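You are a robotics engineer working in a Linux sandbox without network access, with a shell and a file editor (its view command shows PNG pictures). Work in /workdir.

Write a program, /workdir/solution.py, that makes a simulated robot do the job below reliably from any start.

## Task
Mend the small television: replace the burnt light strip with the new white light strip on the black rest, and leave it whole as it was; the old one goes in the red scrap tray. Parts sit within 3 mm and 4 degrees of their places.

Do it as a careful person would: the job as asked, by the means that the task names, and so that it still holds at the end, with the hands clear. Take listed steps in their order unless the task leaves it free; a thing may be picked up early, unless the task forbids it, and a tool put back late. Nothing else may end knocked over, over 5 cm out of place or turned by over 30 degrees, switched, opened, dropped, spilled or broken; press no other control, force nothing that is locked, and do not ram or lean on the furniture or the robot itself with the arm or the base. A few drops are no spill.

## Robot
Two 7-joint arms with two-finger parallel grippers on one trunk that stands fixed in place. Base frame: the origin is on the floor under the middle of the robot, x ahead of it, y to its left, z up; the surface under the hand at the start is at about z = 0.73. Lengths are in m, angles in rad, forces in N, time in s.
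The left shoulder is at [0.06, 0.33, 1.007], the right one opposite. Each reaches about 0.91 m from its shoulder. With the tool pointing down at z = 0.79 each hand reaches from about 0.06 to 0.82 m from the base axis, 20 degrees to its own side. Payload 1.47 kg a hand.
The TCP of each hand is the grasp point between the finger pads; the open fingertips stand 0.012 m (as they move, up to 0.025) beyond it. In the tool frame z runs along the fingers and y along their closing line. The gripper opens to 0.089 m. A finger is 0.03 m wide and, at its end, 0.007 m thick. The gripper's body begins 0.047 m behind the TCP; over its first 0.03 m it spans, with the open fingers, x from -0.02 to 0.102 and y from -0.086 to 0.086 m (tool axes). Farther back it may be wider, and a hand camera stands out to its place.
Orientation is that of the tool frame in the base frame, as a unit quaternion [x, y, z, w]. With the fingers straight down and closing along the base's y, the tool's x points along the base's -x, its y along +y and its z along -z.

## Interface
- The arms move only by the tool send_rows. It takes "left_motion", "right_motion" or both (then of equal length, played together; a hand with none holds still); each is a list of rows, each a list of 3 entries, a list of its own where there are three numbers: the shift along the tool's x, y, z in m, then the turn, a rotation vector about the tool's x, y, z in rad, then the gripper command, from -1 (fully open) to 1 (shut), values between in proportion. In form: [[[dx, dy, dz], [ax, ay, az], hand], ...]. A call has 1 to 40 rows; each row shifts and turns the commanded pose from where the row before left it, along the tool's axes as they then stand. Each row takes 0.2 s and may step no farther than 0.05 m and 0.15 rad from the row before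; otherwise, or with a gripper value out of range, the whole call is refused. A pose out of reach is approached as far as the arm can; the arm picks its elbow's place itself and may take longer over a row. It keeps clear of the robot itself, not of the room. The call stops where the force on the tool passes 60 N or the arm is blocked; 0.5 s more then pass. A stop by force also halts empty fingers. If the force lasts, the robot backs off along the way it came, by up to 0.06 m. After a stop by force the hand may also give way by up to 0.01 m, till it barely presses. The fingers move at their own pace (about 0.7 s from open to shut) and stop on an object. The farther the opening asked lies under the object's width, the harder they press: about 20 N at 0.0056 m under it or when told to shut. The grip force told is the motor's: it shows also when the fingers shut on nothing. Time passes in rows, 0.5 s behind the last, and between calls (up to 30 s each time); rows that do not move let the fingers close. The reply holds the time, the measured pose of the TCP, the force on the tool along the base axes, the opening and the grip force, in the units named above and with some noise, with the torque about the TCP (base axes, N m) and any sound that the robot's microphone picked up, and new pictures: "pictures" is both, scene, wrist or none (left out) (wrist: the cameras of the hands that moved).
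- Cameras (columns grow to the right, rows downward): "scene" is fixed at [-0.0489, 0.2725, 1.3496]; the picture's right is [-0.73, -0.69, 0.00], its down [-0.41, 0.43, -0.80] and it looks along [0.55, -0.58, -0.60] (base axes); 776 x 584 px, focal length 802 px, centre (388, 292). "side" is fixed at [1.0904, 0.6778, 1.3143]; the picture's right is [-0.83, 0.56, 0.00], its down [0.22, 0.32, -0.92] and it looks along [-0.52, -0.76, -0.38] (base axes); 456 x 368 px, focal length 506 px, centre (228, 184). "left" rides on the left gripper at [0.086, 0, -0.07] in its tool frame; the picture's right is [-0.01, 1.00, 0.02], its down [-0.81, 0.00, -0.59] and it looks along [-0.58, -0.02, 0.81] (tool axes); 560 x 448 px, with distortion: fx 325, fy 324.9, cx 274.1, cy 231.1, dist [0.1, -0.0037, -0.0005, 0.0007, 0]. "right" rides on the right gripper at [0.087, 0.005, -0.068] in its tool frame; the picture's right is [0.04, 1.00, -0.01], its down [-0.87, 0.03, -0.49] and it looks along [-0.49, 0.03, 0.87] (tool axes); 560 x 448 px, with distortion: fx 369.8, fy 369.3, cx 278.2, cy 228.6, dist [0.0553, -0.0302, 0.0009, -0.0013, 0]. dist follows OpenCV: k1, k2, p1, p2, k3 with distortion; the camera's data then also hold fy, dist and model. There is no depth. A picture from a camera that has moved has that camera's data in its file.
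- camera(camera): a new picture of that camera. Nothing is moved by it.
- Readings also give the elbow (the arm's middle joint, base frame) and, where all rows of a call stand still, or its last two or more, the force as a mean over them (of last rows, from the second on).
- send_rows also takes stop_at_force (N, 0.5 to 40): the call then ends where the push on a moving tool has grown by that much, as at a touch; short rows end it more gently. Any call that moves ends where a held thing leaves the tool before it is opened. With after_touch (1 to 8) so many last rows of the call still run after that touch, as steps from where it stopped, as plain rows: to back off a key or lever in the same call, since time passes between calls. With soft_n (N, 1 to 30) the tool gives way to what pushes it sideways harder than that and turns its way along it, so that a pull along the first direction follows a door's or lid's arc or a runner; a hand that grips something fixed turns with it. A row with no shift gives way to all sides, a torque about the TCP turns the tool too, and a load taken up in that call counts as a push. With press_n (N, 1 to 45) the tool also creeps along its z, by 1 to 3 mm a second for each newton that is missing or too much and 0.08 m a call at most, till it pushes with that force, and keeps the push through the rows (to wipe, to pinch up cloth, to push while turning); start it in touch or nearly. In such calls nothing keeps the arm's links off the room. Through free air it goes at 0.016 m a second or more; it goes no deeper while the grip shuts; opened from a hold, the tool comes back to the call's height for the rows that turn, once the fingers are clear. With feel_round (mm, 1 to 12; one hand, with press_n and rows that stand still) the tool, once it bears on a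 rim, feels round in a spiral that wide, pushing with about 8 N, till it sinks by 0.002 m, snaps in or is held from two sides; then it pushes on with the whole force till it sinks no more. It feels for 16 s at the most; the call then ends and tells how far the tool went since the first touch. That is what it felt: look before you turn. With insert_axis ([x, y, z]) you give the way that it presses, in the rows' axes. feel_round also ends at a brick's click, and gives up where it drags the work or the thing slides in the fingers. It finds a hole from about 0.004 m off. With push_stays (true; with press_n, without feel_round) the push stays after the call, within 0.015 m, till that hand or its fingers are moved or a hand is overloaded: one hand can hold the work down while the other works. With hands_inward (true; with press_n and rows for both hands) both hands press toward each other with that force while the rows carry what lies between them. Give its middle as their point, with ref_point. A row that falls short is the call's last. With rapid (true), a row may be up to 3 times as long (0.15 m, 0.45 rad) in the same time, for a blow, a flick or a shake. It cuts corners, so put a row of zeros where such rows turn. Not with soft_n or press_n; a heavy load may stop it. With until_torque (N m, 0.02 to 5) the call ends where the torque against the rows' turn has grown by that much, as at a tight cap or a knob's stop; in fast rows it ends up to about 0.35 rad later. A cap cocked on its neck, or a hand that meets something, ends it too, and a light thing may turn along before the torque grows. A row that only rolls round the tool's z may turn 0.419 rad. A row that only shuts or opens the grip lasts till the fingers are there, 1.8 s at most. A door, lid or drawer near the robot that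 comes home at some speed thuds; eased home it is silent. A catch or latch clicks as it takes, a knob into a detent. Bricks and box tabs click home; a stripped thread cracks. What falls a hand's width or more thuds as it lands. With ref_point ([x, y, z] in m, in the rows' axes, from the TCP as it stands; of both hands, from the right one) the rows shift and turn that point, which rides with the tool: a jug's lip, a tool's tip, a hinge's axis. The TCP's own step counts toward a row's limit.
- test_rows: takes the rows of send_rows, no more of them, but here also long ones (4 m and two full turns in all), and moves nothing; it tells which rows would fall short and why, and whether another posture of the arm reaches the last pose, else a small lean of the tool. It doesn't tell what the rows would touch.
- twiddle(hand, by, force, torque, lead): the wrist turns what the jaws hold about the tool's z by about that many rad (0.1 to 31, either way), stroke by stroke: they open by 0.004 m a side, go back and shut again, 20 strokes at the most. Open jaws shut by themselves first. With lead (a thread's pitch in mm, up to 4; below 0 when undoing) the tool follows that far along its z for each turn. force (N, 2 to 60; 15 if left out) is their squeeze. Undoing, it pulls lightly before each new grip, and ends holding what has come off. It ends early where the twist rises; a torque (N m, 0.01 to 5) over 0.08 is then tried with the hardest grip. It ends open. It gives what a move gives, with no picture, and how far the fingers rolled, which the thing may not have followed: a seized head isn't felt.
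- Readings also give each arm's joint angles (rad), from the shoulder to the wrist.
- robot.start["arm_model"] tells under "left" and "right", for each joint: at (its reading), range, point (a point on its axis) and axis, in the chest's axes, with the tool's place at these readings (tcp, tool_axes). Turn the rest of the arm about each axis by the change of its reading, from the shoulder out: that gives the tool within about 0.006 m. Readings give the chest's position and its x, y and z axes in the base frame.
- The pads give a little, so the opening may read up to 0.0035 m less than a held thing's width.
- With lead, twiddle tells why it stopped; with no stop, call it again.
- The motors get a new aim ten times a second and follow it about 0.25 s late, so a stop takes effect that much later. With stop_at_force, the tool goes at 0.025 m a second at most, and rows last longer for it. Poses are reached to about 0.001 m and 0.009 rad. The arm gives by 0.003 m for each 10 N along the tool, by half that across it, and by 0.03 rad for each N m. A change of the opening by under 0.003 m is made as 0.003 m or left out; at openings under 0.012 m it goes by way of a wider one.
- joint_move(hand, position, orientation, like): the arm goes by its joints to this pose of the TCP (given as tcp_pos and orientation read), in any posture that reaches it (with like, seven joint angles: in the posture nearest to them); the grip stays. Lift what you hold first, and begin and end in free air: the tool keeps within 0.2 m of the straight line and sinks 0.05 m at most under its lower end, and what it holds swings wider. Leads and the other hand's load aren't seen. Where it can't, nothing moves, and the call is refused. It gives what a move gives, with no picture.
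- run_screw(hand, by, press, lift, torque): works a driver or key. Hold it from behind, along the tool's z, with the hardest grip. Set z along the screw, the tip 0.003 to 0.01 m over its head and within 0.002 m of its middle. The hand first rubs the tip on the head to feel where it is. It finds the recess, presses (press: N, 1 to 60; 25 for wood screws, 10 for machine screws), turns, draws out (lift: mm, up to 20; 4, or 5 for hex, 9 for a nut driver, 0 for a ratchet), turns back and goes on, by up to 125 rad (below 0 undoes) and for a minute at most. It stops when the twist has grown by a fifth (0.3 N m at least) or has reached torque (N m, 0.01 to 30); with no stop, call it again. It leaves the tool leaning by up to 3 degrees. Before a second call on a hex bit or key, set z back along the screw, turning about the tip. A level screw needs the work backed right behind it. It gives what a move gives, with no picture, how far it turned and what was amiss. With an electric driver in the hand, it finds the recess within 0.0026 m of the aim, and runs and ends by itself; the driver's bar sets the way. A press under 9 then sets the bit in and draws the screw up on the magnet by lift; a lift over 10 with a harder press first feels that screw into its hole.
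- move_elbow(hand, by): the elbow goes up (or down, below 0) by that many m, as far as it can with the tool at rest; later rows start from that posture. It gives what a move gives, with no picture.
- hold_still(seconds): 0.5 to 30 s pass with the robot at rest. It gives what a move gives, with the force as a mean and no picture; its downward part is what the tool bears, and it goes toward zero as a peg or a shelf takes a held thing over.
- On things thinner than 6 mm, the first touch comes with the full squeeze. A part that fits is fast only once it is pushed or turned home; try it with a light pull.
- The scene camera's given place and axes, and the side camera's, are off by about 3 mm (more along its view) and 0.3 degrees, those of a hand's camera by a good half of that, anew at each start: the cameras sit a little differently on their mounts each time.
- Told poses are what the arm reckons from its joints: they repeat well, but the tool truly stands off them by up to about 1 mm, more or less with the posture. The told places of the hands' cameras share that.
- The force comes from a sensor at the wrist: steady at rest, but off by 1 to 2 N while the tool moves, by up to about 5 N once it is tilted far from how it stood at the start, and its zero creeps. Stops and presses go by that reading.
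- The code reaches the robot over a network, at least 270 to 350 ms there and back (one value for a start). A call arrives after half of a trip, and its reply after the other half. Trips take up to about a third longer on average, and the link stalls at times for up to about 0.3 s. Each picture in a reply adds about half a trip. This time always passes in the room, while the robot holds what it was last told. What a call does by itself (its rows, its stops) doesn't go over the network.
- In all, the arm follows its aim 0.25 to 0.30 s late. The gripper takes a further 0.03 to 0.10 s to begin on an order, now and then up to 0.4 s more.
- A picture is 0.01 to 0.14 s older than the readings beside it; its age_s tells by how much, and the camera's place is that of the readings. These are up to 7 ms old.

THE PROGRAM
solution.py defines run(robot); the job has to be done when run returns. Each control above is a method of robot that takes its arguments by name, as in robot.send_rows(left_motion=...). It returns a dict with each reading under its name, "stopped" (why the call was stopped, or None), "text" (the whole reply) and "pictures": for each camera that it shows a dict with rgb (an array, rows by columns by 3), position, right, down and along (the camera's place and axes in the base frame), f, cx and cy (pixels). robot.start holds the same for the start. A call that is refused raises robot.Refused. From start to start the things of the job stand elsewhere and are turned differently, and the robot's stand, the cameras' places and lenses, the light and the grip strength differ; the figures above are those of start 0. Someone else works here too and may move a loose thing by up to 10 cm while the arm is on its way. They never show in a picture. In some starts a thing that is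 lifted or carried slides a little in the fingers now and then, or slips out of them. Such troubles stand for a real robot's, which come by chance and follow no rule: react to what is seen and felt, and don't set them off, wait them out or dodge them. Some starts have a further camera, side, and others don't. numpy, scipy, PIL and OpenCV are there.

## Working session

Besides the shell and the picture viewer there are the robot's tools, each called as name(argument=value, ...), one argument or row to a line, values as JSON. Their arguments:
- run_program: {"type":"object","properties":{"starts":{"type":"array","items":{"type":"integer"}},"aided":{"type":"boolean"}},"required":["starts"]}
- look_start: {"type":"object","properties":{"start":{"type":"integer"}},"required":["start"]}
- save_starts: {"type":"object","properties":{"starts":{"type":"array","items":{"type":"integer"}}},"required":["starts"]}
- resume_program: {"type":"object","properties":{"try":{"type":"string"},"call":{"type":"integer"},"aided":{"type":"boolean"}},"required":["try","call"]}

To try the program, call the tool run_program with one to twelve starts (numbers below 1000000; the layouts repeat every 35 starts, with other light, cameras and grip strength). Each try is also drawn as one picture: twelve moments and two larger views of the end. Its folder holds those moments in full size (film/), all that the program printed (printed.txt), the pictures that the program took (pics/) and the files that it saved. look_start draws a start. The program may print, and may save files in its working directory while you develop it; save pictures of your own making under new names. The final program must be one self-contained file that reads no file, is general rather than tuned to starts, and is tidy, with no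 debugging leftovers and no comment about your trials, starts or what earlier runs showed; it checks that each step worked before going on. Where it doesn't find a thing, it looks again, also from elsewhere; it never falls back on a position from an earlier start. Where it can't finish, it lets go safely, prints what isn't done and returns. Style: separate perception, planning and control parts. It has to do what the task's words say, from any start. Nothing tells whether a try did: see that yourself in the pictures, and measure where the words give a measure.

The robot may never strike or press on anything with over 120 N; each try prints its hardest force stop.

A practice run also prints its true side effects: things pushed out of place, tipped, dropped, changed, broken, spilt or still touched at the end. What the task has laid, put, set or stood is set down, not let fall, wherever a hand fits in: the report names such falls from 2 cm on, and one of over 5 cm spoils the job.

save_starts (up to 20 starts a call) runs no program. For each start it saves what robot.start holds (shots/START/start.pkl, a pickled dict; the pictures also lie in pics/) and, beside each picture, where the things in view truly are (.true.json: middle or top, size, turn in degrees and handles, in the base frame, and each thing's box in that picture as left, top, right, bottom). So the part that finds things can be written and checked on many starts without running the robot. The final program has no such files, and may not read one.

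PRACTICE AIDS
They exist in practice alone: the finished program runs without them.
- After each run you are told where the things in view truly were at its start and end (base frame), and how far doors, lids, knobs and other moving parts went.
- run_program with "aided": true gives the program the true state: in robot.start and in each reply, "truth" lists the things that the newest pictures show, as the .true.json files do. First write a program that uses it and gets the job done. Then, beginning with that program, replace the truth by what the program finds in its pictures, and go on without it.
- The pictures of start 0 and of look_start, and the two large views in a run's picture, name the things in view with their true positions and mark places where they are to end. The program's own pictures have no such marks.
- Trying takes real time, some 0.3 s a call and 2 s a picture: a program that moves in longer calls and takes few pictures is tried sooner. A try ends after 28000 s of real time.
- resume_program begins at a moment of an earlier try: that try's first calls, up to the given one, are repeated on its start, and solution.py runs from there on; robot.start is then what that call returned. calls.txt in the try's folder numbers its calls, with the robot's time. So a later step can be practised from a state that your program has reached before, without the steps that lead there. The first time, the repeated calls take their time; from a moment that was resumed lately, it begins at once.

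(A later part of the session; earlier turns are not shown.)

```bash
cd /workdir && cat src/30_parts.py src/35_finding.py
```

```text
# --- What the parts look like. Sizes are nominal; one measured factor scales them all. ---

def rectangle(half, uphill_inward, spacing, middle=(0, 0, 0)):
    """The four sides of a level rectangle, each with its outward direction."""
    for across, along in ((X, Y), (Y, X)):
        for outward in (across, -across):
            mid, reach = middle + outward * np.append(half, 0), along * np.append(half, 0)
            yield line(mid - reach, mid + reach, -outward if uphill_inward else outward, spacing), outward


def wall_angle(edges, wall_normal, depth, eye):
    """Under what angle an eye sees the wall below each edge point; negative where it is hidden."""
    sight = eye - edges.points
    return depth * (sight @ wall_normal) / np.sum(sight ** 2, 1)


def typical(views, points, weights, quantile=0.5):
    """A channel's typical value over those points that the views show; NaN if they show none."""
    values = []
    for view in views:
        pixels = view.project(points)
        values.extend(sample(view.channel(weights), pixels)[view.shows(pixels)])
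    return np.quantile(values, quantile) if values else np.nan


class Part:
    """A part's long axis is its y; `pose` is where it was last known to be."""
    channel = BRIGHTNESS
    search_cell = 0.0025
    least_support, least_share = 40, 0.7
    edge_tolerance = 0.0003

    def __init__(self, name, scale, half, heights):
        self.name, self.scale = name, scale
        self.pose, self.failed_holds = None, 0
        self.half = scale * np.array(half)
        self.bottom, self.top = scale * np.array(heights)

    def edges(self, eye=None):
        """The edges to be seen from `eye`, which is given in the part's frame."""
        raise NotImplementedError

    def search_channel(self):
        return self.channel

    def plausible(self, views, pose):
        """Whether the colours at this pose are the part's."""
        return True

    def box(self):
        return (-self.half[0], self.half[0]), (-self.half[1], self.half[1]), (self.bottom, self.top)

    def blocks(self):
        """The boxes that a hand has to stay out of."""
        return [self.box()]

    def covers(self, points, margin=0.0):
        """Whether points lie within the part's outline, as seen from above."""
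        return bool(np.all(np.abs(apply(inverse(self.pose), points)[..., :2]) < self.half + margin))

    def corners(self, pose=None, margin=0.0):
        xs, ys, zs = self.box()
        return apply(self.pose if pose is None else pose, box_corners(*grown((xs, ys), margin), zs))


class Hollow(Part):
    """A floor with a rim round it; the origin is in the middle, level with the rim's top."""

    def __init__(self, name, scale, half, height, rim, depth):
        super().__init__(name, scale, half, (-height, 0.0))
        self.rim, self.depth = scale * rim, scale * depth

    def blocks(self):
        (xs, ys, zs), (x, y) = self.box(), self.half - self.rim
        return [(xs, ys, (zs[0], -self.depth)), ((xs[0], -x), ys, zs), ((x, xs[1]), ys, zs),
                (xs, (ys[0], -y), zs), (xs, (y, ys[1]), zs)]


class Panel(Hollow):
    """A sheet in a bright frame; when it is home, its top lies `seat_height` above the case's rim."""
    least_share = 0.75

    def __init__(self, name, scale, half, height, rim, depth, side_height, seat_height, dark):
        super().__init__(name, scale, half, height, rim, depth)
        self.side_height, self.seat_height, self.dark = scale * side_height, scale * seat_height, dark
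        self.grip_width = self.rim

    def edges(self, eye=None):
        found = NO_EDGES
        for half, sign, depth in ((self.half, 1, self.side_height), (self.half - self.rim, -1, self.depth)):
            for side, outward in rectangle(half, sign > 0, 0.005):
                if eye is not None:    # a wall seen as a sliver would blur the edge above it
                    angle = wall_angle(side, sign * outward, depth, eye)
                    side = side[(angle < 0.001) | (angle > 0.012)]
                found += side
        return found

    def plausible(self, views, pose):
        ring = sum((side for side, _ in rectangle(self.half - self.rim / 2, True, 0.02)), NO_EDGES).points
        rim = typical(views, apply(pose, ring), BRIGHTNESS)
        sheet = typical(views, apply(pose, np.vstack([0.3 * ring, 0.6 * ring])), BRIGHTNESS, 0.3)    # lamps mirror in glass
        return np.isnan(rim - sheet) or (rim - sheet > 0.35) == self.dark


def screen_part(scale):
    return Panel("screen", scale, (0.0837, 0.1327), height=0.029, rim=0.0137, depth=0.009,
                 side_height=0.029, seat_height=0.023, dark=True)


def diffuser_part(scale):
    return Panel("diffuser", scale, (0.080, 0.129), height=0.017, rim=0.009, depth=0.010,
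                 side_height=0.012, seat_height=0.012, dark=False)


class Strip(Part):
    """A light strip; the origin is in the middle of the board's upper face."""
    search_cell = 0.0015
    least_support = 22
    PADS = (-0.066, -0.022, 0.022, 0.066)
    LENSES = (-0.09, 0.0, 0.09)

    def __init__(self, scale, burnt):
        super().__init__("burnt strip" if burnt else "new strip", scale, (0.009, 0.110), (-0.002, 0.0077))
        self.burnt, self.grip_width = burnt, scale * 0.015
        self.outline_shows = not burnt    # the white board's does, until it is taken to where other things are white

    def search_channel(self):
        return self.channel if self.burnt or self.outline_shows else BLUENESS

    def blocks(self):
        (xs, ys, _), lens = self.box(), np.array([-0.5, 0.5]) * self.grip_width
        return [(xs, ys, (self.bottom, 0.0))] + [(lens, lens + y * self.scale, (0.0, self.top)) for y in self.LENSES]

    def pads(self):
        size, spots = self.scale * np.array([0.00355, 0.00448]), self.scale * np.array(self.PADS)
        return sum((side for y in spots for side, _ in rectangle(size, False, 0.0025, y * Y)), NO_EDGES)

    def edges(self, eye=None):
        found, lenses = self.pads(), self.scale * np.array(self.LENSES)
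        if not self.burnt:
            found = sum((circle(y * Y + self.top * Z, 0.00195 * self.scale) for y in lenses), found)
        elif eye is None:    # the soot round the lenses is good enough for a search
            found = sum((circle(y * Y, 0.0085 * self.scale) for y in lenses), found)
        if self.outline_shows:
            outline = sum((side for side, _ in rectangle(self.half, True, 0.004)), NO_EDGES)
            found += outline[np.abs(outline.points[:, 1:2] - lenses).min(1) > 0.012]
        return found

    def shade(self, views, pose, channel, xs=(-0.0065, 0.0065), ys=PADS, z=0.0):
        """A channel's value at these spots; by default that of the bare board."""
        return typical(views, apply(pose, self.scale * box_corners(xs, ys, (z,))), channel)

    def plausible(self, views, pose):
        shade = functools.partial(self.shade, views, pose)
        pads_are_copper = shade(REDNESS, (0,)) > shade(REDNESS) + 0.05
        if not self.burnt:
            return pads_are_copper
        spots = [shade(BRIGHTNESS, (-0.0025, 0.0025), (y,), 0.003 * (y in self.LENSES)) for y in self.PADS + self.LENSES]
        darker = shade(BRIGHTNESS, (0,), (-0.055, -0.034, 0.034, 0.055)) - np.array(spots)
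        return not pads_are_copper and shade(BLUENESS) < -0.2 and np.sum(darker > 0.15) >= 3 + 2 * np.sum(darker <= 0.15)


class Post(Part):
    """A support post, a cylinder with a pointed top; the origin is in the middle of its foot."""
    channel = BLUENESS
    least_support = 16

    def __init__(self, scale):
        super().__init__("post", scale, (0.007, 0.007), (0.0, 0.0184))
        self.grip_width = scale * 0.014
        rings = ((0.007, 0.0), (0.007, 0.013), (0.001, 0.0184))
        self.skin = scale * np.vstack([circle(height * Z, radius, 36).points for radius, height in rings])

    def edges(self, eye=None):
        middle = self.skin.mean(0)
        sight, *across = np.linalg.svd([middle - eye])[2]
        rays = self.skin - eye
        flat = 1000 * (rays @ np.transpose(across)) / (rays @ sight)[:, None]
        corners = self.skin[cv2.convexHull(flat.astype(np.float32), returnPoints=False).ravel()]
        following = np.roll(corners, 1, 0)
        points = (corners + following) / 2
        return Edges(points, unit(following - corners), unit(middle - points))


class Case(Hollow):
    """The open case, with a seat for a strip on either side (-1, 1) and a pin at either end of each."""
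    search_cell = 0.002
    least_support, least_share = 20, 0.65
    edge_tolerance = 0.0011    # the strips have play on their pins

    def __init__(self, scale):
        super().__init__("case", scale, (0.080, 0.129), height=0.038, rim=0.004, depth=0.026)
        self.strip = Strip(scale, burnt=False)
        self.filled_seats = (-1, 1)
        self.pin_height = scale * 0.007    # above a seated strip

    def seat(self, side):
        return shift(side * 0.038 * self.scale, 0, -self.strip.bottom - self.depth)

    def pin(self, side, end):
        """Where a post's foot is when the post is home."""
        return self.seat(side) @ shift(y=end * 0.045 * self.scale)

    def lane(self, end):
        """Where a loose post can stand between the strips."""
        return shift(0, end * 0.08 * self.scale, -self.depth)

    def holds_strip_at(self, pose):
        """Whether a strip at this pose would lie along one of those that the case holds."""
        across = apply(inverse(self.pose) @ pose, (0.05 * Y, -0.05 * Y))[:, 0]
        return self.covers(pose[:3, 3]) and any(np.allclose(across, self.seat(side)[0, 3], atol=0.01)
                                                for side in self.filled_seats)

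    def edges(self, eye=None):
        found = sum((self.strip.pads().moved(self.seat(side)) for side in self.filled_seats), NO_EDGES)
        for (inner, outward), (outer, _) in zip(rectangle(self.half - self.rim, True, 0.008), rectangle(self.half, True, 0.008)):
            lining_shows = eye is None or wall_angle(inner, -outward, 1.0, eye)[0] > 0
            found += inner.moved(shift(z=-0.0022 * self.scale)) if lining_shows else outer
        return found

    def plausible(self, views, pose):
        return not self.filled_seats or any(self.strip.plausible(views, pose @ self.seat(side))
                                            for side in self.filled_seats)


class Tray(Hollow):
    channel = REDNESS
    least_support, least_share = 25, 0.6
    edge_tolerance = 0.0013    # its rim is round

    def __init__(self, scale):
        super().__init__("scrap tray", scale, (0.035, 0.130), height=0.022, rim=0.003, depth=0.018)

    def edges(self, eye=None):
        found = NO_EDGES
        for side, outward in rectangle(self.half, True, 0.006):
            if eye is not None:
                wall_shows = wall_angle(side, outward, 1.0, eye)[0] > 0
                side = side.moved(shift(z=self.bottom + 0.0015 if wall_shows else -0.0015))
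            found += side
        return found

    def plausible(self, views, pose):
        floor = box_corners((-0.02, 0.02), np.linspace(-0.1, 0.1, 6), (-self.depth / 2,))
        return all(typical(views, apply(pose, floor), channel) > 0.15 for channel in (REDNESS, CRIMSON))


# --- Finding a part: a coarse search over a plane, then a fit of its edges in the pictures. ---

# What a fit may change: shifts along and turns about the part's axes, and its size.
LEVEL_AT_HEIGHT = np.array([1, 1, 0, 0, 0, 8, 0])
LEVEL = np.array([1, 1, 1, 0, 0, 8, 0])
ANY_POSE = np.array([1, 1, 1, 8, 8, 8, 0])
ANY_SIZE = np.array([0, 0, 0, 0, 0, 0, 8])


@dataclass
class Sighting:
    pose: np.ndarray
    growth: float    # size relative to the model
    support: int     # edge points that the pictures confirm
    share: float     # ... as a share of those in view, along or across the part, whichever is less
    whole: bool      # whether edges both along and across the part were in view


def fit(part, views, guess, freedom, slack=0.005):
    """Refine a pose that is at most about `slack` off."""
    pose, total = guess, np.zeros(7)
    for fraction in (1, 0.7, 0.45, 0.25, 0.1, 0):
        matches, reaches = [], []
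        for view in views:
            pixels_per_metre = view.focal[0] / np.linalg.norm(view.eye - pose[:3, 3])
            reaches.append(np.clip(round(fraction * slack * pixels_per_metre), 3, 30))
            edges = part.edges(apply(np.linalg.inv(pose), view.eye))
            matches.append(match_edges(view, edges, pose, part.channel, reaches[-1]))
        if sum(len(m.pixels) for m in matches) < 10:
            return Sighting(guess, 1.0, 0, 0.0, False)
        step, errors = robust_solve(lambda values: pixel_errors(matches, pose @ nudge(values)),
                                    freedom * slack / 2, -total, max(reaches) / 2.5)
        pose, total = pose @ nudge(step), total + step
    confirmed = sum((m.edges for m in matches), NO_EDGES)[np.abs(errors) < max(1.2, part.edge_tolerance * pixels_per_metre)]
    found, expected = (np.bincount(np.abs(edges.tangents[:, 1]) > 0.5, minlength=2)
                       for edges in (confirmed, sum((m.expected for m in matches), NO_EDGES)))
    growth, in_view = np.linalg.norm(pose[:3, 0]), expected >= 5
    return Sighting(pose_of(pose[:3, :3] / growth, pose[:3, 3]), growth, found.sum(),
                    np.min(found[in_view] / expected[in_view], initial=1.0), in_view.all())


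def slope_field(part, views, grid, plane):
    """Directions in which the part's channel rises on a plane, as complex numbers of at most unit size."""
    field, count = 0j, 0.0
    for view in views:
        pixels = grid.pixels(view, plane)
        image = cv2.GaussianBlur(sample(view.channel(part.search_channel()), pixels), (0, 0), 0.9)
        seen = cv2.erode(view.shows(pixels).astype(np.uint8), np.ones((5, 5)))
        along_x, along_y = np.gradient(image)
        slope = along_x + 1j * along_y
        field, count = field + seen * slope / (np.abs(slope) + 0.04), count + seen
    return (field / np.sqrt(np.maximum(count, 1))).astype(np.complex64)


def search(part, views, plane, radius, yaw_range=np.pi / 2, count=3):
    """The likeliest poses, with scores, within `radius` of a plane's origin and `yaw_range` of its axes."""
    grid = TopView((0, 0), radius + np.linalg.norm(part.half) + 0.005, part.search_cell)
    size = (fft.next_fast_len(len(grid.xs)),) * 2
    spectrum = fft.fft2(slope_field(part, views, grid, plane), size)
    near = np.hypot(grid.xs[:, None], grid.ys) <= radius
    edges, peaks = part.edges(), []
    for yaw in np.arange(-yaw_range, yaw_range, np.radians(1.5)):
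        turned, pattern = edges.moved(turn(Z, yaw)), np.zeros(size, np.complex64)
        cells = np.rint(turned.points[:, :2] / grid.cell).astype(int)
        np.add.at(pattern, tuple(cells.T), turned.uphill[:, 0] + 1j * turned.uphill[:, 1])
        scores = fft.ifft2(spectrum * np.conj(fft.fft2(pattern))).real[:len(near), :len(near)] * near
        i, j = np.unravel_index(scores.argmax(), scores.shape)
        peaks.append((scores[i, j] / len(cells), plane @ level((grid.xs[i], grid.ys[j], 0), yaw)))
    distinct = []
    for score, pose in sorted(peaks, key=lambda peak: -peak[0]):
        gaps = [difference(pose, other) for _, other in distinct]
        if len(distinct) < count and all(distance > 0.008 or angle > 0.1 for distance, angle in gaps):
            distinct.append((score, pose))
    return distinct


def best_sighting(part, views, guesses, freedom, slack=0.005, leniency=0.0, partly=False):
    """The best supported fit that looks like the part, or None. With `partly`, its ends may be out of view."""
    def merit(sighting):
        return sighting.support * sighting.share * (sighting.whole or partly)

    sightings = [fit(part, views, guess, freedom, slack) for guess in guesses]
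    if sightings and max(sightings, key=merit).share < 0.95:    # a fit may have caught on a neighbouring edge
        guess = guesses[np.argmax([merit(sighting) for sighting in sightings])]
        sightings += [fit(part, views, guess @ shift(*0.7 * slack * way), freedom, 0.55 * slack) for way in (0 * X, X, -X, Y, -Y)]
    return max((s for s in sightings if merit(s) and s.share >= part.least_share - leniency and s.support >= part.least_support
                and part.plausible(views, s.pose)), key=merit, default=None)


def hunt(part, views, guesses, freedom, leniency=0.0):
    """The best sighting from rough guesses: each fit is begun again from its result, and from nearer and farther."""
    for slack, allowance in ((0.008, 1.0), (0.008, 1.0), (0.006, leniency)):
        sighting = best_sighting(part, views, guesses, freedom, slack, allowance)
        if sighting is None:
            break
        sight = freedom[2] * unit(sighting.pose[:3, 3] - views[0].eye)
        guesses = [shift(*farther * sight) @ sighting.pose for farther in (0, 0.012, -0.012)]
    return sighting


def spot_screen(view, plane, radius):
    """The screen as it would be if it lay in `plane`, whatever its size; None if the view doesn't show it."""
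    peaks = []
    for scale in (0.88, 0.92, 0.96, 1.0, 1.04, 1.08, 1.12):
        part = screen_part(scale)
        part.search_cell = 0.005
        peaks += [(score, pose, part) for score, pose in search(part, [view], plane, radius, count=1)]
    _, guess, part = max(peaks, key=lambda peak: peak[0])
    sighting = best_sighting(part, [view], [guess], LEVEL_AT_HEIGHT + ANY_SIZE, 0.008, leniency=0.15)
    if sighting:
        sighting.growth *= part.scale
    return sighting


def measure_screen(views, near):
    """The screen's pose and size, from where the lines of sight of two views to its middle meet."""
    sightings = [spot_screen(view, near, 0.15) for view in views]
    if not all(sightings):
        return None
    rays = [s.pose[:3, 3] - view.eye for s, view in zip(sightings, views)]
    stretch = np.linalg.lstsq(np.column_stack([rays[0], -rays[1]]), views[1].eye - views[0].eye, rcond=None)[0][0]
    scale = sightings[0].growth * stretch
    guess = pose_of(sightings[0].pose[:3, :3], views[0].eye + stretch * rays[0])
    sighting = best_sighting(screen_part(scale), views, [guess], LEVEL + ANY_SIZE)
    if sighting:
        sighting.growth *= scale
    return sighting


def blue_spots(view, case, height):
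    """Where, at this height, the blue things inside the case would stand."""
    floor = apply(case.pose, box_corners(*grown(case.box()[:2], -0.006), (-case.depth, -0.008)))
    inside = np.zeros_like(view.open_area)
    cv2.fillConvexPoly(inside, cv2.convexHull(np.rint(view.project(floor)).astype(np.int32)), 1)
    inside = (inside & view.open_area) > 0
    if not inside.any():
        return []
    blueness = cv2.blur(view.channel(BLUENESS), (3, 3))
    blue = inside & (blueness > np.median(blueness[inside]) + 0.2)
    _, _, stats, middles = cv2.connectedComponentsWithStats(blue.astype(np.uint8))
    return [view.on_plane(middle, height) for middle, stat in zip(middles[1:], stats[1:]) if stat[-1] > 80]


class Bench:
    """What is known of the work place: the table's height, the bare parts of its mat, and the parts."""

    def __init__(self, screen_pose, scale):
        self.screen, self.diffuser, self.case = screen_part(scale), diffuser_part(scale), Case(scale)
        self.old_strip, self.new_strip, self.tray = Strip(scale, True), Strip(scale, False), Tray(scale)
        self.posts = {(side, end): Post(scale) for side in (-1, 1) for end in (-1, 1)}
        self.screen.pose = screen_pose
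        self.case.pose = raised(screen_pose, -self.screen.seat_height)
        self.in_set = [self.case, self.screen]    # the parts that move when the case moves
        self.table = self.case.pose[2, 3] + self.case.bottom
        self.grid = TopView(screen_pose[:2, 3], 0.7, 0.005)
        self.bare_mat = self.bare = None

    def placed_parts(self):
        parts = self.screen, self.diffuser, self.case, self.old_strip, self.new_strip, self.tray, *self.posts.values()
        return [part for part in parts if part.pose is not None]

    def note(self, part, pose):
        """Record where a part was seen. The case, or a panel on it, also tells where the rest of the set is."""
        if part in self.in_set and isinstance(part, Hollow):
            change = self.on_table(part, pose) @ inverse(self.on_table(part, part.pose))
            for other in self.in_set:
                other.pose = change @ other.pose
        part.pose = pose

    def put_in_set(self, part, place):
        part.pose = self.case.pose @ place
        if part not in self.in_set:
            self.in_set.append(part)

    def take_from_set(self, part):
        if part in self.in_set:
            self.in_set.remove(part)

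    def on_table(self, part, pose):
        return level((*pose[:2, 3], self.table - part.bottom), yaw_of(pose))

    def fallen(self, part, pose):
        """Where a part that has left the fingers at this pose is likely to lie."""
        if part in self.in_set:
            return part.pose
        floors = [self.table]
        for other in (self.case, self.screen, self.diffuser, self.tray):
            if other is not part and other.pose is not None and other.covers(pose[:3, 3]):
                floors.append(other.pose[2, 3] - (0.0 if isinstance(part, Panel) else other.depth))
        return level((*pose[:2, 3], min(pose[2, 3], max(floors) - part.bottom)), yaw_of(pose))

    def guesses(self, part, views, near, radius):
        """Rough poses of what looks like the part, within a radius and at the heights where it may lie."""
        if isinstance(part, Post):
            floor = self.case.pose[2, 3] - self.case.depth
            others = [post.pose[:2, 3] for post in self.posts.values() if post is not part]
            return [level((*spot[:2], floor), yaw_of(near)) for spot in blue_spots(views[0], self.case, floor + part.top / 2)
                    if cdist([spot[:2]], others).min() > 0.01]
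        peaks = [peak for plane in self.planes(part, near, radius) for peak in search(part, views, plane, radius)]
        return [pose for _, pose in sorted(peaks, key=lambda peak: -peak[0])
                if not (part is self.new_strip and self.case.holds_strip_at(pose))][:12]

    def planes(self, part, near, radius):
        """A loose part may lie on the table, on other parts or propped up on them; a wide search takes coarser steps."""
        heights, tilts = [near[2, 3]], [0 * X]
        if isinstance(part, (Panel, Strip)):
            levels = self.table - part.bottom + np.arange(0.003, 0.06, 0.013 if radius < 0.15 else 0.026)
            heights += [height for height in levels if abs(height - near[2, 3]) > 0.006]
            if 0.05 < radius < 0.15:
                tilts += [0.18 * X, -0.18 * X] + [0.25 * Y, -0.25 * Y] * isinstance(part, Panel)
        return [level((*near[:2, 3], height), yaw_of(near)) @ turn(tilt) for height in heights for tilt in tilts]

    def map_mat(self, views):
        """Mark where the views show the blue mat that lies round the set, and the bare wood just beside it."""
        places = np.stack(np.meshgrid(self.grid.xs, self.grid.ys, [0.0], indexing="ij"), -1)[:, :, 0]
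        from_set = (np.abs(apply(inverse(self.case.pose), places)[..., :2]) - self.case.half).max(-1)
        labels = cv2.connectedComponents(self.same_colour(views, (from_set > 0.02) & (from_set < 0.2), blue=True))[1]
        self.bare_mat = np.isin(labels, labels[(from_set < 0.15) & (labels > 0)])
        from_mat = self.grid.inset(~self.bare_mat)
        wood = self.same_colour(views, (from_mat > 0.04) & (from_mat < 0.11), blue=False) & (from_mat < 0.07)
        self.bare = cv2.morphologyEx(wood | self.bare_mat, cv2.MORPH_CLOSE, np.ones((3, 3)))

    def same_colour(self, views, region, blue):
        """The cells that some view shows in the usual bluish, or else reddish, colour of a region."""
        alike = np.zeros(region.shape, np.uint8)
        for view in views:
            pixels = self.grid.pixels(view, shift(z=self.table))
            colours = np.log(sample(cv2.blur(view.rgb, (3, 3)), pixels) + 6)
            hue, lightness, seen = colours[..., :0:-1] - colours[..., :1], colours.mean(-1), view.shows(pixels)
            samples = seen & region & (hue[..., 0] > 0.15 if blue else hue[..., 0] < -0.25)
            if samples.sum() > 200:
                usual = np.median(hue[samples], 0)
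                seen &= lightness > np.median(lightness[samples]) - 0.55
                alike |= seen & (np.linalg.norm(hue - usual, axis=-1) < 0.05 + (0.3 if blue else 0.2) * abs(usual[0]))
        return cv2.morphologyEx(cv2.morphologyEx(alike, cv2.MORPH_CLOSE, np.ones((2, 2))), cv2.MORPH_OPEN, np.ones((5, 5)))
```

```bash
cd /workdir && cat src/40_planning.py
```

```text
# =============================================================================
# Planning
# =============================================================================

YAWS = np.radians(np.arange(0, 360, 22.5))
TRAVEL_HEIGHT = 0.12     # of an empty hand above the table
HOVER = 0.06             # of a hand above its grip, for a last look
WRIST = -0.247 * Z       # in the tool frame
ARM_GAP = 0.015          # between the balls that cover the two arms
NOTHING = np.zeros((0, 4))
STATION_RINGS = (0.22, 0.22), (0.3, 0.34), (0.38, 0.18), (0.48, 0.36), (0.55, 0.2)    # reach and height


def cheapest(options, further_cost):
    """Of (cost, option) pairs, the option with the least cost plus further cost; None if all are infinite."""
    best, least = None, np.inf
    for cost, option in sorted(options, key=lambda pair: pair[0]):
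        if cost >= least:
            break
        total = cost + further_cost(option)
        if total < least:
            best, least = option, total
    return best


def gap_between(balls, others):
    return (cdist(balls[:, :3], others[:, :3]) - balls[:, 3:] - others[:, 3]).min(initial=np.inf)


def rim_of(points):
    """Points along the four sides of the level rectangle that encloses these points at their top."""
    corners = np.insert(cv2.boxPoints(cv2.minAreaRect(np.float32(points[:, :2]))), 2, points[:, 2].max(), axis=1)
    return np.linspace(corners, np.roll(corners, 1, 0), 6, axis=1).reshape(-1, 3)


def hidden_share(eye, rim, balls):
    """How much of a rim the balls hide from an eye: of its long or of its short sides, whichever is more."""
    rays, middles = rim - eye, balls[:, :3] - eye
    along = middles @ unit(rays).T
    hits = (np.sum(middles ** 2, 1)[:, None] - along ** 2 < balls[:, 3:] ** 2) & (along > 0) & (balls[:, 2:3] > rim[0, 2] + 0.01)
    return hits.any(0).reshape(2, 2, -1).mean((0, 2)).max()


def overlap(corners, others):
    """Whether two convex bodies overlap as seen from above."""
    outlines = (cv2.convexHull(np.float32(1000 * points[:, :2])) for points in (corners, others))
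    return cv2.intersectConvexConvex(*outlines)[0] > 0


class Arm:
    """One arm's kinematics. Postures are kept inside the joints' ranges, with the elbow up."""
    RANGE = np.array([(-2.3, 2.3), (-1.5, 1.9), (-1, 1), (0.55, 3.1), (-1.9, 1.9), (-0.45, 2.55), (-2.75, 2.75)])
    USED_JOINTS = [0, 1, 3, 4, 5, 6]

    def __init__(self, start, hand):
        model = start["arm_model"][hand]
        chest = pose_of(np.transpose(start["chest axes"]), start["chest position"])
        self.told_joints = np.array(model["at"])
        self.points, self.axes = apply(chest, model["point"]), unit(np.array(model["axis"]) @ chest[:3, :3].T)
        self.told_tool = chest @ pose_of(Rotation.from_matrix(np.transpose(model["tool_axes"])).as_matrix(), model["tcp"])
        self.shoulder, self.side = self.points[0], SIDE[hand]

    def chain(self, joints):
        """The tool's pose, and a point and the direction of each joint's axis."""
        moved, points, axes = np.eye(4), [], []
        for point, axis, angle in zip(self.points, self.axes, joints - self.told_joints):
            points.append(apply(moved, point))
            axes.append(moved[:3, :3] @ axis)
            rotation = cv2.Rodrigues(axis * angle)[0]
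            moved = moved @ pose_of(rotation, point - rotation @ point)
        return moved @ self.told_tool, np.array(points), np.array(axes)

    def leeway(self, joints):
        return min(np.min(joints - self.RANGE[:, 0]), np.min(self.RANGE[:, 1] - joints))

    def posture(self, tool):
        """Joint angles that reach this pose, or None."""
        wrist = apply(tool, WRIST) - self.shoulder
        if np.linalg.norm(wrist) > 0.72:
            return None
        bearing, sign = np.arctan2(wrist[1], wrist[0]), np.sign(self.axes[0, 2])
        roll = (bearing - yaw_of(tool)) % (2 * np.pi) - np.pi
        joints = np.array([sign * bearing, 0.4, 0, 1.8, 0, 1.0, sign * roll])
        for _ in range(18):
            reached, points, axes = self.chain(joints)
            error = np.append(tool[:3, 3] - reached[:3, 3], 0.3 * rotation_vector(tool @ inverse(reached)))
            if np.linalg.norm(error) < 2e-4:
                joints = (joints + np.pi) % (2 * np.pi) - np.pi
                return joints if self.leeway(joints) > 0 else None
            jacobian = np.hstack([np.cross(axes, reached[:3, 3] - points), 0.3 * axes])[self.USED_JOINTS]
            step = np.linalg.solve(jacobian @ jacobian.T + 1e-5 * np.eye(6), jacobian @ error)
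            joints[self.USED_JOINTS] += step * min(1, 0.5 / np.abs(step).max())
        return None

    def skeleton(self, joints):
        """Points along the middle of the links, which bulge outward at the elbow and before the wrist."""
        tool, points, axes = self.chain(joints)
        wrist, (elbow_out, back, wrist_out) = points[5], self.side * axes[3:6]
        return np.array([points[0], points[2], points[3] + 0.07 * elbow_out, wrist + 0.3 * back, wrist + 0.17 * back,
                         wrist + 0.03 * back + 0.07 * wrist_out, wrist - 0.025 * wrist_out,
                         apply(tool, WRIST), apply(tool, -0.17 * Z)])

    def balls(self, joints, opening):
        """Rows of x, y, z and radius that cover the hand and the links."""
        skeleton = self.skeleton(joints)
        links = np.vstack([np.linspace(start, end, 2 + int(np.linalg.norm(end - start) / 0.05))
                           for start, end in zip(skeleton, skeleton[1:])])
        hand = apply(self.chain(joints)[0], hand_points(round(opening, 3), 0.03))
        return np.vstack([np.insert(hand, 3, 0.012, axis=1), np.insert(links, 3, 0.06, axis=1)])


def open_width(part):
    """How far the fingers open to go round a part."""
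    return round(part.grip_width + (0.022 if isinstance(part, Panel) else 0.014), 3)


def pinch(part, spot, yaw, lean, rise):
    """Fingers round a spot of a part, down to its height. Leaning ones take it nearer to their lower corner,
    where their end has risen by `rise`."""
    inset = np.clip(rise / max(abs(np.sin(lean)), 1e-9), 0.005, FINGER_HALF_WIDTH)
    contact = shift(np.sign(lean) * (inset - FINGER_HALF_WIDTH), 0, tip_length(part.grip_width))
    return shift(*spot) @ raised(downward(yaw, lean), inset * abs(np.sin(lean))) @ inverse(contact)


def grips(part):
    """Ways to hold a part, as (cost, the tool's pose in the part's frame)."""
    if isinstance(part, Panel):    # by the middle of a long side of its frame
        for side, yaw, lean, y in itertools.product((-1, 1), (-np.pi / 2, np.pi / 2), (0, -0.12, 0.12), (0, -0.02, 0.02)):
            spot = side * (part.half[0] - part.rim / 2), y, 0.0015 - part.depth
            yield 0.3 * (side > 0) + 4 * abs(lean) + 30 * abs(y), pinch(part, spot, yaw, lean, 1)
        return
    gap, rise = (0.0002, 0.0012) if isinstance(part, Strip) else (0.0035, 0.002)    # a strip by its middle lens
    for yaw, lean in itertools.product(YAWS, np.radians([0, 8, -8, 16, -16, 24, -24, 32, 40])):
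        yield abs(lean) + 0.3 * abs(np.cos(yaw)), pinch(part, gap * Z, yaw, lean, rise)


def pries(screen, case):
    """Ways to pry the screen off, as (cost, grip, prop, the propped wall's normal) in the screen's frame.

    One hand grips the frame in a near corner. The other, shut and slanting, presses its fingertips against
    the case's wall just below, so that their friction holds the case down.
    """
    fingertips = box_corners((-FINGER_HALF_WIDTH, FINGER_HALF_WIDTH), (-0.007, 0.007), (tip_length(0.0),))
    for corner, axis, lean, roll, swing, slant in itertools.product(
            (-X - Y, -X + Y), (X, Y), (0, -0.12, -0.24), (-1, 1), np.linspace(-0.75, 0.75, 7), (0.87, 0.75)):
        outward = corner * axis
        yaw = np.arctan2(outward[1], outward[0])
        spot = corner * np.append(screen.half - screen.rim / 2, 0) - outward * (screen.rim / 2 + FINGER_HALF_WIDTH + 0.003)
        grip = pinch(screen, spot + (0.0015 - screen.depth) * Z, yaw, lean, 1)
        slanted = turn(Z, yaw + swing) @ turn(Y, slant) @ downward(roll * np.pi / 2)
        tips = apply(slanted, fingertips)
        foremost = tips[tips @ outward < np.min(tips @ outward) + 1e-4].mean(0)
        contact = corner * np.append(case.half, 0) - 0.014 * (corner - outward) + (screen.bottom - 0.006) * Z
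        cost = 0.05 * abs(outward[0]) - lean + 0.25 * abs(swing) - 0.5 * slant
        yield cost, grip, shift(*contact - foremost) @ slanted, outward


def approach_to(prop, outward):
    """Where the propping hand waits, and from where it feels for the wall."""
    return shift(*0.1 * outward + 0.08 * Z) @ prop, shift(*0.008 * outward) @ prop


@dataclass
class Route:
    """Straight up to `leave`, by the joints through the (pose, posture) stations, and straight on to the target."""
    leave: np.ndarray
    stations: list
    swept: np.ndarray


class Planner:
    """Chooses poses and paths. `state` tells the hands' joints, poses and openings and is only read."""

    def __init__(self, start, state):
        self.state, self.bench = state, None
        self.arms = {hand: Arm(start, hand) for hand in HANDS}
        self.cameras = {hand: View(start["pictures"][hand]) for hand in HANDS}
        self.known_open = np.vstack([self.body(hand)[:, :2] for hand in HANDS])
        self.bounds = self.wall = self.stations = None

    def use(self, bench):
        """The hands keep over the mat and where the robot has been; the links keep off the wall at the mat's end."""
        self.bench = bench
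        i, j = np.nonzero(bench.bare_mat)
        mat = np.vstack([np.column_stack([bench.grid.xs[i], bench.grid.ys[j]]), bench.case.corners(margin=0.03)[:, :2]])
        hull = ConvexHull(np.vstack([self.known_open, mat]))
        self.known_open, self.bounds = hull.points[hull.vertices], hull.equations
        yaw = np.radians((cv2.minAreaRect(np.float32(1000 * mat))[2] + 45) % 90 - 45)
        to_wall = np.array([np.sin(yaw), -np.cos(yaw)])
        self.wall = to_wall, max(np.max(mat @ to_wall) + 0.035, self.arms["right"].shoulder[:2] @ to_wall + 0.071)
        self.stations = {hand: list(self.spread_stations(hand, yaw)) for hand in HANDS}

    def spread_stations(self, hand, ahead):
        """(pose, posture) pairs well above the table, from the outside inward, to wait at or to pass through."""
        for bearing, (reach, height), roll in itertools.product(
                ahead + np.radians(np.arange(75, -46, -15)) * SIDE[hand], STATION_RINGS, (1, 2, 3)):
            tool = (level((*self.arms[hand].shoulder[:2], self.bench.table + height), bearing)
                    @ shift(reach) @ downward(roll * np.pi / 2))
            posture = self.posture(hand, tool) if tool[0, 3] > 0.2 and self.has_room(tool, FULL_OPENING, 0.02) else None
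            if posture is not None:
                yield tool, posture

    def out_of_bounds(self, points):
        return np.max(points[:, :2] @ self.bounds[:, :2].T + self.bounds[:, 2])

    def wall_gap(self, hand, joints):
        to_wall, limit = self.wall
        return limit - np.max(self.arms[hand].skeleton(joints)[:, :2] @ to_wall)

    def posture(self, hand, tool):
        """Joint angles that reach this pose with room to spare, or None."""
        joints = self.arms[hand].posture(tool)
        fine = joints is not None and self.arms[hand].leeway(joints) > 0.12 and self.wall_gap(hand, joints) > 0
        return joints if fine else None

    def body(self, hand):
        return self.arms[hand].balls(self.state.joints(hand), self.state.opening(hand))

    def bodies_at(self, hand, tools, opening):
        arm = self.arms[hand]
        postures = [arm.posture(tool) for tool in tools]
        return np.vstack([arm.balls(self.state.joints(hand) if joints is None else joints, opening) for joints in postures])

    def effort(self, hand, *tools):
        """A small cost for going to these poses in turn; infinite if one is out of reach."""
        joints, cost = self.state.joints(hand), 0.0
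        for index, tool in enumerate(tools):
            posture = self.posture(hand, tool)
            if posture is None or (index and abs(posture[6] - joints[6]) > 2.5):
                return np.inf
            joints, cost = posture, cost + 0.015 * np.abs(posture - joints).sum()
        return cost

    def station_gaps(self, hand, room):
        """(gap, pose, posture) of each station, with the gap that an arm waiting there leaves to a room."""
        for tool, posture in self.stations[hand]:
            yield gap_between(self.arms[hand].balls(posture, self.state.opening(hand)), room), tool, posture

    def crowding(self, hand, room):
        """A cost if the other arm has to leave this room; infinite if it has nowhere to go."""
        if gap_between(room, self.body(OTHER[hand])) > 2 * ARM_GAP:
            return 0.0
        return next((cost for least, cost in ((0.11, 0.05), (0.05, 0.3))
                     if any(gap > least for gap, _, _ in self.station_gaps(OTHER[hand], room))), np.inf)

    def has_room(self, tool, opening, margin, ignoring=()):
        """Whether a hand stays off the table, the parts, the walls and the leaflet that leans behind the set."""
        points = apply(tool, hand_points(round(opening, 3), 0.006 if margin < 0.005 else 0.015))
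        case, heights = self.bench.case, points[:, 2] - self.bench.table
        behind = apply(inverse(case.pose), points)[:, 0] - case.half[0]
        if heights.min() < margin or np.any(behind > 0.7 * heights) or self.out_of_bounds(points) > 0.08:
            return False
        for part in self.bench.placed_parts():
            if part not in ignoring:
                local = apply(inverse(part.pose), points[heights < 0.12 + margin])
                blocks = (grown(block, margin).T for block in part.blocks())
                if any(np.all((local > low) & (local < high), 1).any() for low, high in blocks):
                    return False
        return True

    def swing_room(self, hand, postures, opening, obstacle):
        """Balls that cover an arm as it swings through these postures; None if it would meet something.
        An arm that is already near the wall or the obstacle only mustn't get nearer."""
        arm = self.arms[hand]
        swept = [arm.balls(postures[0], opening)]
        least_wall_gap = min(-0.008, self.wall_gap(hand, postures[0]) - 0.002)
        least_gap = min(ARM_GAP, gap_between(swept[0], obstacle) - 0.003)
        for first, last in zip(postures, postures[1:]):
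            for joints in np.linspace(first, last, 3 + int(np.abs(last - first).max() / 0.2))[:0:-1]:
                swept.append(arm.balls(joints, opening))
                if (gap_between(swept[-1], obstacle) < least_gap or self.wall_gap(hand, joints) < least_wall_gap
                        or not self.has_room(arm.chain(joints)[0], opening, 0.02)):
                    return None
        return np.vstack(swept[1:])

    def route(self, hand, target, opening, obstacle=NOTHING, detours=True):
        """An empty hand's way to a pose: straight, else in one swing above the parts, else in two. None if blocked."""
        start, opening = self.state.tool(hand), round(opening, 3)
        arrived = self.bodies_at(hand, [target], opening)
        if gap_between(arrived, obstacle) < ARM_GAP:
            return None
        if self.effort(hand, target) < 0.04:
            line = steps_between(start, target, 9)
            swept = self.bodies_at(hand, line[1::2], opening)
            if (self.effort(hand, *line[1::2]) < np.inf and all(self.has_room(tool, opening, 0.005) for tool in line)
                    and gap_between(swept, obstacle) > ARM_GAP):
                return Route(start, [], swept)
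        leave, arm = self.aloft(start, opening), self.arms[hand]
        first, last = arm.posture(leave), arm.posture(self.aloft(target, opening))
        if last is None:
            return None
        if first is None or difference(start, leave)[0] < 0.005:
            first = self.state.joints(hand)
        for vias in itertools.chain([[]], self.detours(hand, first, last) if detours else []):
            swept = self.swing_room(hand, [first, *vias, last], opening, obstacle)
            if swept is not None:
                stations = [(arm.chain(joints)[0], joints) for joints in (*vias, last)]
                return Route(leave, stations, np.vstack([swept, arrived]))
        return None

    def aloft(self, tool, opening):
        lowest = apply(tool, hand_points(round(opening, 3), 0.03))[:, 2].min()
        return raised(tool, max(0, self.bench.table + TRAVEL_HEIGHT - lowest))

    def detours(self, hand, first, last):
        """Lists of postures to pass through, the shortest first: a station, or the arm drawn aside, up or in."""
        options = [[posture] for _, posture in self.stations[hand]]
        for aside, (shoulder, elbow) in itertools.product((0, -0.3, 0.3, -0.6, 0.6), ((0, 0), (-0.3, 0), (-0.45, 0.45), (0, -0.3))):
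            drawn = np.array([aside, shoulder, 0, elbow, 0, -shoulder - elbow, 0])
            options += [[first + drawn], [last + drawn], [first + drawn, last + drawn]]
        yield from sorted((vias for vias in options if min(map(self.arms[hand].leeway, vias)) > 0),
                          key=lambda vias: np.linalg.norm(np.diff([first, *vias, last], axis=0), axis=1).sum())

    def waiting_pose(self, hand, swept):
        """Where a hand can best wait while the other arm sweeps this room; None if it can't do better than it stands."""
        opening, other, now = self.state.opening(hand), self.body(OTHER[hand]), gap_between(self.body(hand), swept)
        options = [(0.015 * np.abs(posture - self.state.joints(hand)).sum() - min(gap, 0.1) - 20 * min(gap, 2 * ARM_GAP), tool)
                   for gap, tool, posture in self.station_gaps(hand, swept) if gap > now + 0.005]
        for detours in (False, True):
            for _, tool in sorted(options, key=lambda option: option[0])[:8 if detours else None]:
                if self.route(hand, tool, opening, other, detours):
                    return tool
        return None

    def resting_pose(self, hand):
        """A station high above the table and straight ahead of the hand's shoulder."""
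        ahead, joints = self.arms[hand].shoulder + (0.3, 0, 0.1), self.state.joints(hand)
        return min(self.stations[hand], key=lambda station: np.linalg.norm(station[0][:3, 3] - ahead)
                   + 0.015 * np.abs(station[1] - joints).sum())[0]

    def viewpoint(self, hands, points, obstacle=NOTHING, unlike=()):
        """A hand, and its pose, whose camera has a clear view of the points from nearby and from other sides than `unlike`."""
        middle, rim, options = points.mean(0), rim_of(points), []
        for hand in hands:
            mount, fingers = self.state.mounts[hand], finger_balls(self.state.opening(hand))
            in_the_way = np.vstack([obstacle, self.body(OTHER[hand])])
            for yaw, lean, upward in itertools.product(YAWS, (0, 0.35, -0.25, -0.5, 0.7, 1.0), (0.12, 0.3)):
                turned = downward(yaw, lean) @ mount
                sight = turned[:3, :3] @ unit(np.array([0, -upward, 1]))
                repeat = sum(max(0, sight @ unit(middle - eye) - 0.8) for eye in unlike)
                cameras = ((away, pose_of(turned[:3, :3], middle - away * sight)) for away in np.arange(0.17, 0.65, 0.025))
                framing = (pair for pair in cameras if self.cameras[hand].frames(points, pair[1]))
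                for away, camera in itertools.islice(framing, 0, 12, 2):
                    tool = camera @ inverse(mount)
                    balls = np.vstack([in_the_way, np.column_stack([apply(tool, fingers[:, :3]), fingers[:, 3]])])
                    hidden = hidden_share(camera[:3, 3], rim, balls)
                    options.append((away + 0.4 * (1 + sight[2]) + 2 * repeat + 1.5 * hidden ** 2, (hand, tool)))

        def further_cost(option):
            hand, tool = option
            effort, opening = self.effort(hand, tool), self.state.opening(hand)
            if effort == np.inf or not self.has_room(tool, opening, 0.025) or self.posture(hand, self.aloft(tool, opening)) is None:
                return np.inf
            body, across = self.bodies_at(hand, [tool], opening), max(0, -SIDE[hand] * apply(tool, WRIST)[1])
            return effort + 0.5 * across + 2 * self.crowding(hand, body) if gap_between(body, obstacle) > 2 * ARM_GAP else np.inf
        return cheapest(options, further_cost)

    def sidestep(self, hand, points):
        """A pose, turned as the hand is now but well away, from which its camera still takes in the points."""
        def further_cost(tool):
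            fine = self.cameras[hand].frames(points, tool @ self.state.mounts[hand]) and self.has_room(tool, FULL_OPENING, 0.04)
            if not fine:
                return np.inf
            return self.effort(hand, tool) + 0.2 * self.crowding(hand, self.bodies_at(hand, [tool], FULL_OPENING))
        directions = unit(box_corners(*[(-1, 0, 1)] * 3))
        return cheapest([(-length, shift(*length * direction) @ self.state.tool(hand))
                         for length in (0.18, 0.14, 0.1) for direction in directions if direction.any()], further_cost)

    def grip_effort(self, hand, part, grip, places):
        """The cost of holding a part by this grip where it is and at the other places."""
        poses, opening = (part.pose, *places), open_width(part)
        effort = self.effort(hand, *(tool for pose in poses for tool in (self.aloft(pose @ grip, opening), pose @ grip)))
        if effort == np.inf or not all(self.has_room(pose @ grip, opening, 0.001, [part]) for pose in poses):
            return np.inf
        return effort + self.crowding(hand, np.vstack([self.carry_room(hand, part, grip, [pose]) for pose in poses]))

    def grip(self, part, *places, hands=HANDS):
        """The hand and the grip with which to bring a part to these places, or None."""
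        options = [(cost, (hand, grip)) for cost, grip in grips(part) for hand in hands]
        return cheapest(options, lambda option: self.grip_effort(option[0], part, option[1], places))

    def fingertip_on(self, part, spot):
        """A hand, and its pose in the part's frame, that puts its shut fingertips on a spot; or None."""
        options = [(abs(lean), (hand, shift(*spot) @ downward(yaw, lean) @ shift(z=-tip_length(0.0))))
                   for hand, yaw, lean in itertools.product(HANDS, YAWS, (0, 0.2, -0.2, 0.4))]

        def further_cost(option):
            hand, tool = option[0], part.pose @ option[1]
            effort = self.effort(hand, self.aloft(tool, 0.0), tool)
            fine = effort < np.inf and self.has_room(tool, 0.0, 0.005, [part])
            return effort + self.crowding(hand, self.bodies_at(hand, [tool], 0.0)) if fine else np.inf
        return cheapest(options, further_cost)

    def pry(self):
        """The pulling hand, its grip, the other hand's prop and the propped wall's normal; or None."""
        screen = self.bench.screen

        def further_cost(option):
            hand, grip, prop, outward = option
            waiting, near = (screen.pose @ pose for pose in approach_to(prop, outward))
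            effort = self.effort(OTHER[hand], self.aloft(waiting, 0.0), waiting, near)
            if effort == np.inf or not all(self.has_room(tool, 0.0, 0.001) for tool in (waiting, raised(near, -0.008))):
                return np.inf
            puller = self.bodies_at(hand, [screen.pose @ grip], open_width(screen))
            gaps = [gap_between(puller, self.bodies_at(OTHER[hand], [tool], 0.0)) for tool in (waiting, near)]
            fine = gaps[0] > 2 * ARM_GAP and gaps[1] > -0.015    # the hands' balls are generous
            return effort + self.grip_effort(hand, screen, grip, []) if fine else np.inf
        return cheapest([(cost, (hand, *way)) for cost, *way in pries(screen, self.bench.case) for hand in HANDS], further_cost)

    def parking_places(self, part):
        """(cost, pose) of the bare places where a panel fits. Other things stand close round the mat, so its edge is shunned."""
        bench, places = self.bench, []
        free = bench.bare.copy()
        for other in bench.placed_parts():
            if other is not part:
                cells = np.column_stack(bench.grid.cells(other.corners(margin=0.005))[::-1])
                cv2.fillConvexPoly(free, cv2.convexHull(cells.astype(np.int32)), 0)
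        room, room_on_mat = (bench.grid.inset(area) for area in (free, bench.bare_mat))
        footprint = box_surface((*part.box()[:2], (0, 0)), 0.012)[::2]
        for x, y, yaw in itertools.product(np.arange(-0.2, 0.11, 0.025), np.arange(-0.45, 0.46, 0.01), np.linspace(-1.56, 1.56, 13)):
            pose = bench.on_table(part, bench.case.pose @ level((x, y, 0), yaw))
            cells = bench.grid.cells(apply(pose, footprint))
            if room[cells].min() > 0.008:
                merit = 4 * min(room[cells].min(), 0.04) + 15 * min(room_on_mat[cells].min(), 0.03) + bench.bare_mat[cells].mean()
                places.append((np.hypot(x, y) + 0.1 * abs(yaw) - merit, pose))
        return places

    def parking(self, part):
        """The hand, the grip and the place with which to lay a panel aside, or None. The diffuser may go onto the screen."""
        bench, places = self.bench, self.parking_places(part)
        if part is bench.diffuser:
            places.append((-2.0, raised(bench.on_table(bench.screen, bench.screen.pose), -part.bottom)))
        holds = [(cost, hand, grip) for hand, (cost, grip) in itertools.product(HANDS, grips(part))
                 if self.grip_effort(hand, part, grip, []) < np.inf]
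        options = [(cost + place_cost, (hand, grip, place)) for place_cost, place in places for cost, hand, grip in holds]
        return cheapest(options, lambda option: 0.3 * self.grip_effort(option[0], part, option[1], option[2:]))

    def carry_path(self, part, goal):
        """A held part's poses on a way that skims what lies below and ends just above the goal."""
        case, (length, angle) = self.bench.case, difference(part.pose, goal)
        poses = steps_between(part.pose, goal, int(max(length / 0.025, angle / 0.1)) + 1)
        back = case.pose[:3, 0]    # no corner may swing out toward the leaflet
        reaches = np.array([np.max(part.corners(pose) @ back) for pose in poses])
        excess = np.maximum(reaches - np.linspace(reaches[0], reaches[-1], len(poses)), 0)
        poses = [shift(*-amount * back) @ pose for pose, amount in zip(poses, excess)]
        others = [other.corners() for other in self.bench.placed_parts() if other is not part]
        tops = np.array([max([self.bench.table + 0.012] + [corners[:, 2].max() for corners in others
                                                           if overlap(part.corners(pose, 0.03), corners)])
                         for pose in poses])
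        tops = np.minimum(np.maximum.accumulate(tops), np.maximum.accumulate(tops[::-1])[::-1])
        if isinstance(part, Post) and case.covers(part.corners()):    # it only has to clear the pins and the lenses
            tops[:] = case.pose[2, 3] - case.depth + 0.005
        clearance = 0.025 if isinstance(part, Panel) else 0.01    # a panel may sag in the grip
        return [raised(pose, top + clearance - part.corners(pose)[:, 2].min()) for pose, top in zip(poses, tops)]

    def carry_room(self, hand, part, grip, path):
        """Balls that cover the arm and its load along a path."""
        stations = path[::3] + path[-1:]
        load = np.vstack([apply(pose, box_surface(part.box(), 0.04)) for pose in stations])
        arm = self.bodies_at(hand, [pose @ grip for pose in stations + [raised(path[-1], HOVER)]], open_width(part))
        return np.vstack([arm, np.insert(load, 3, 0.02, axis=1)])
```

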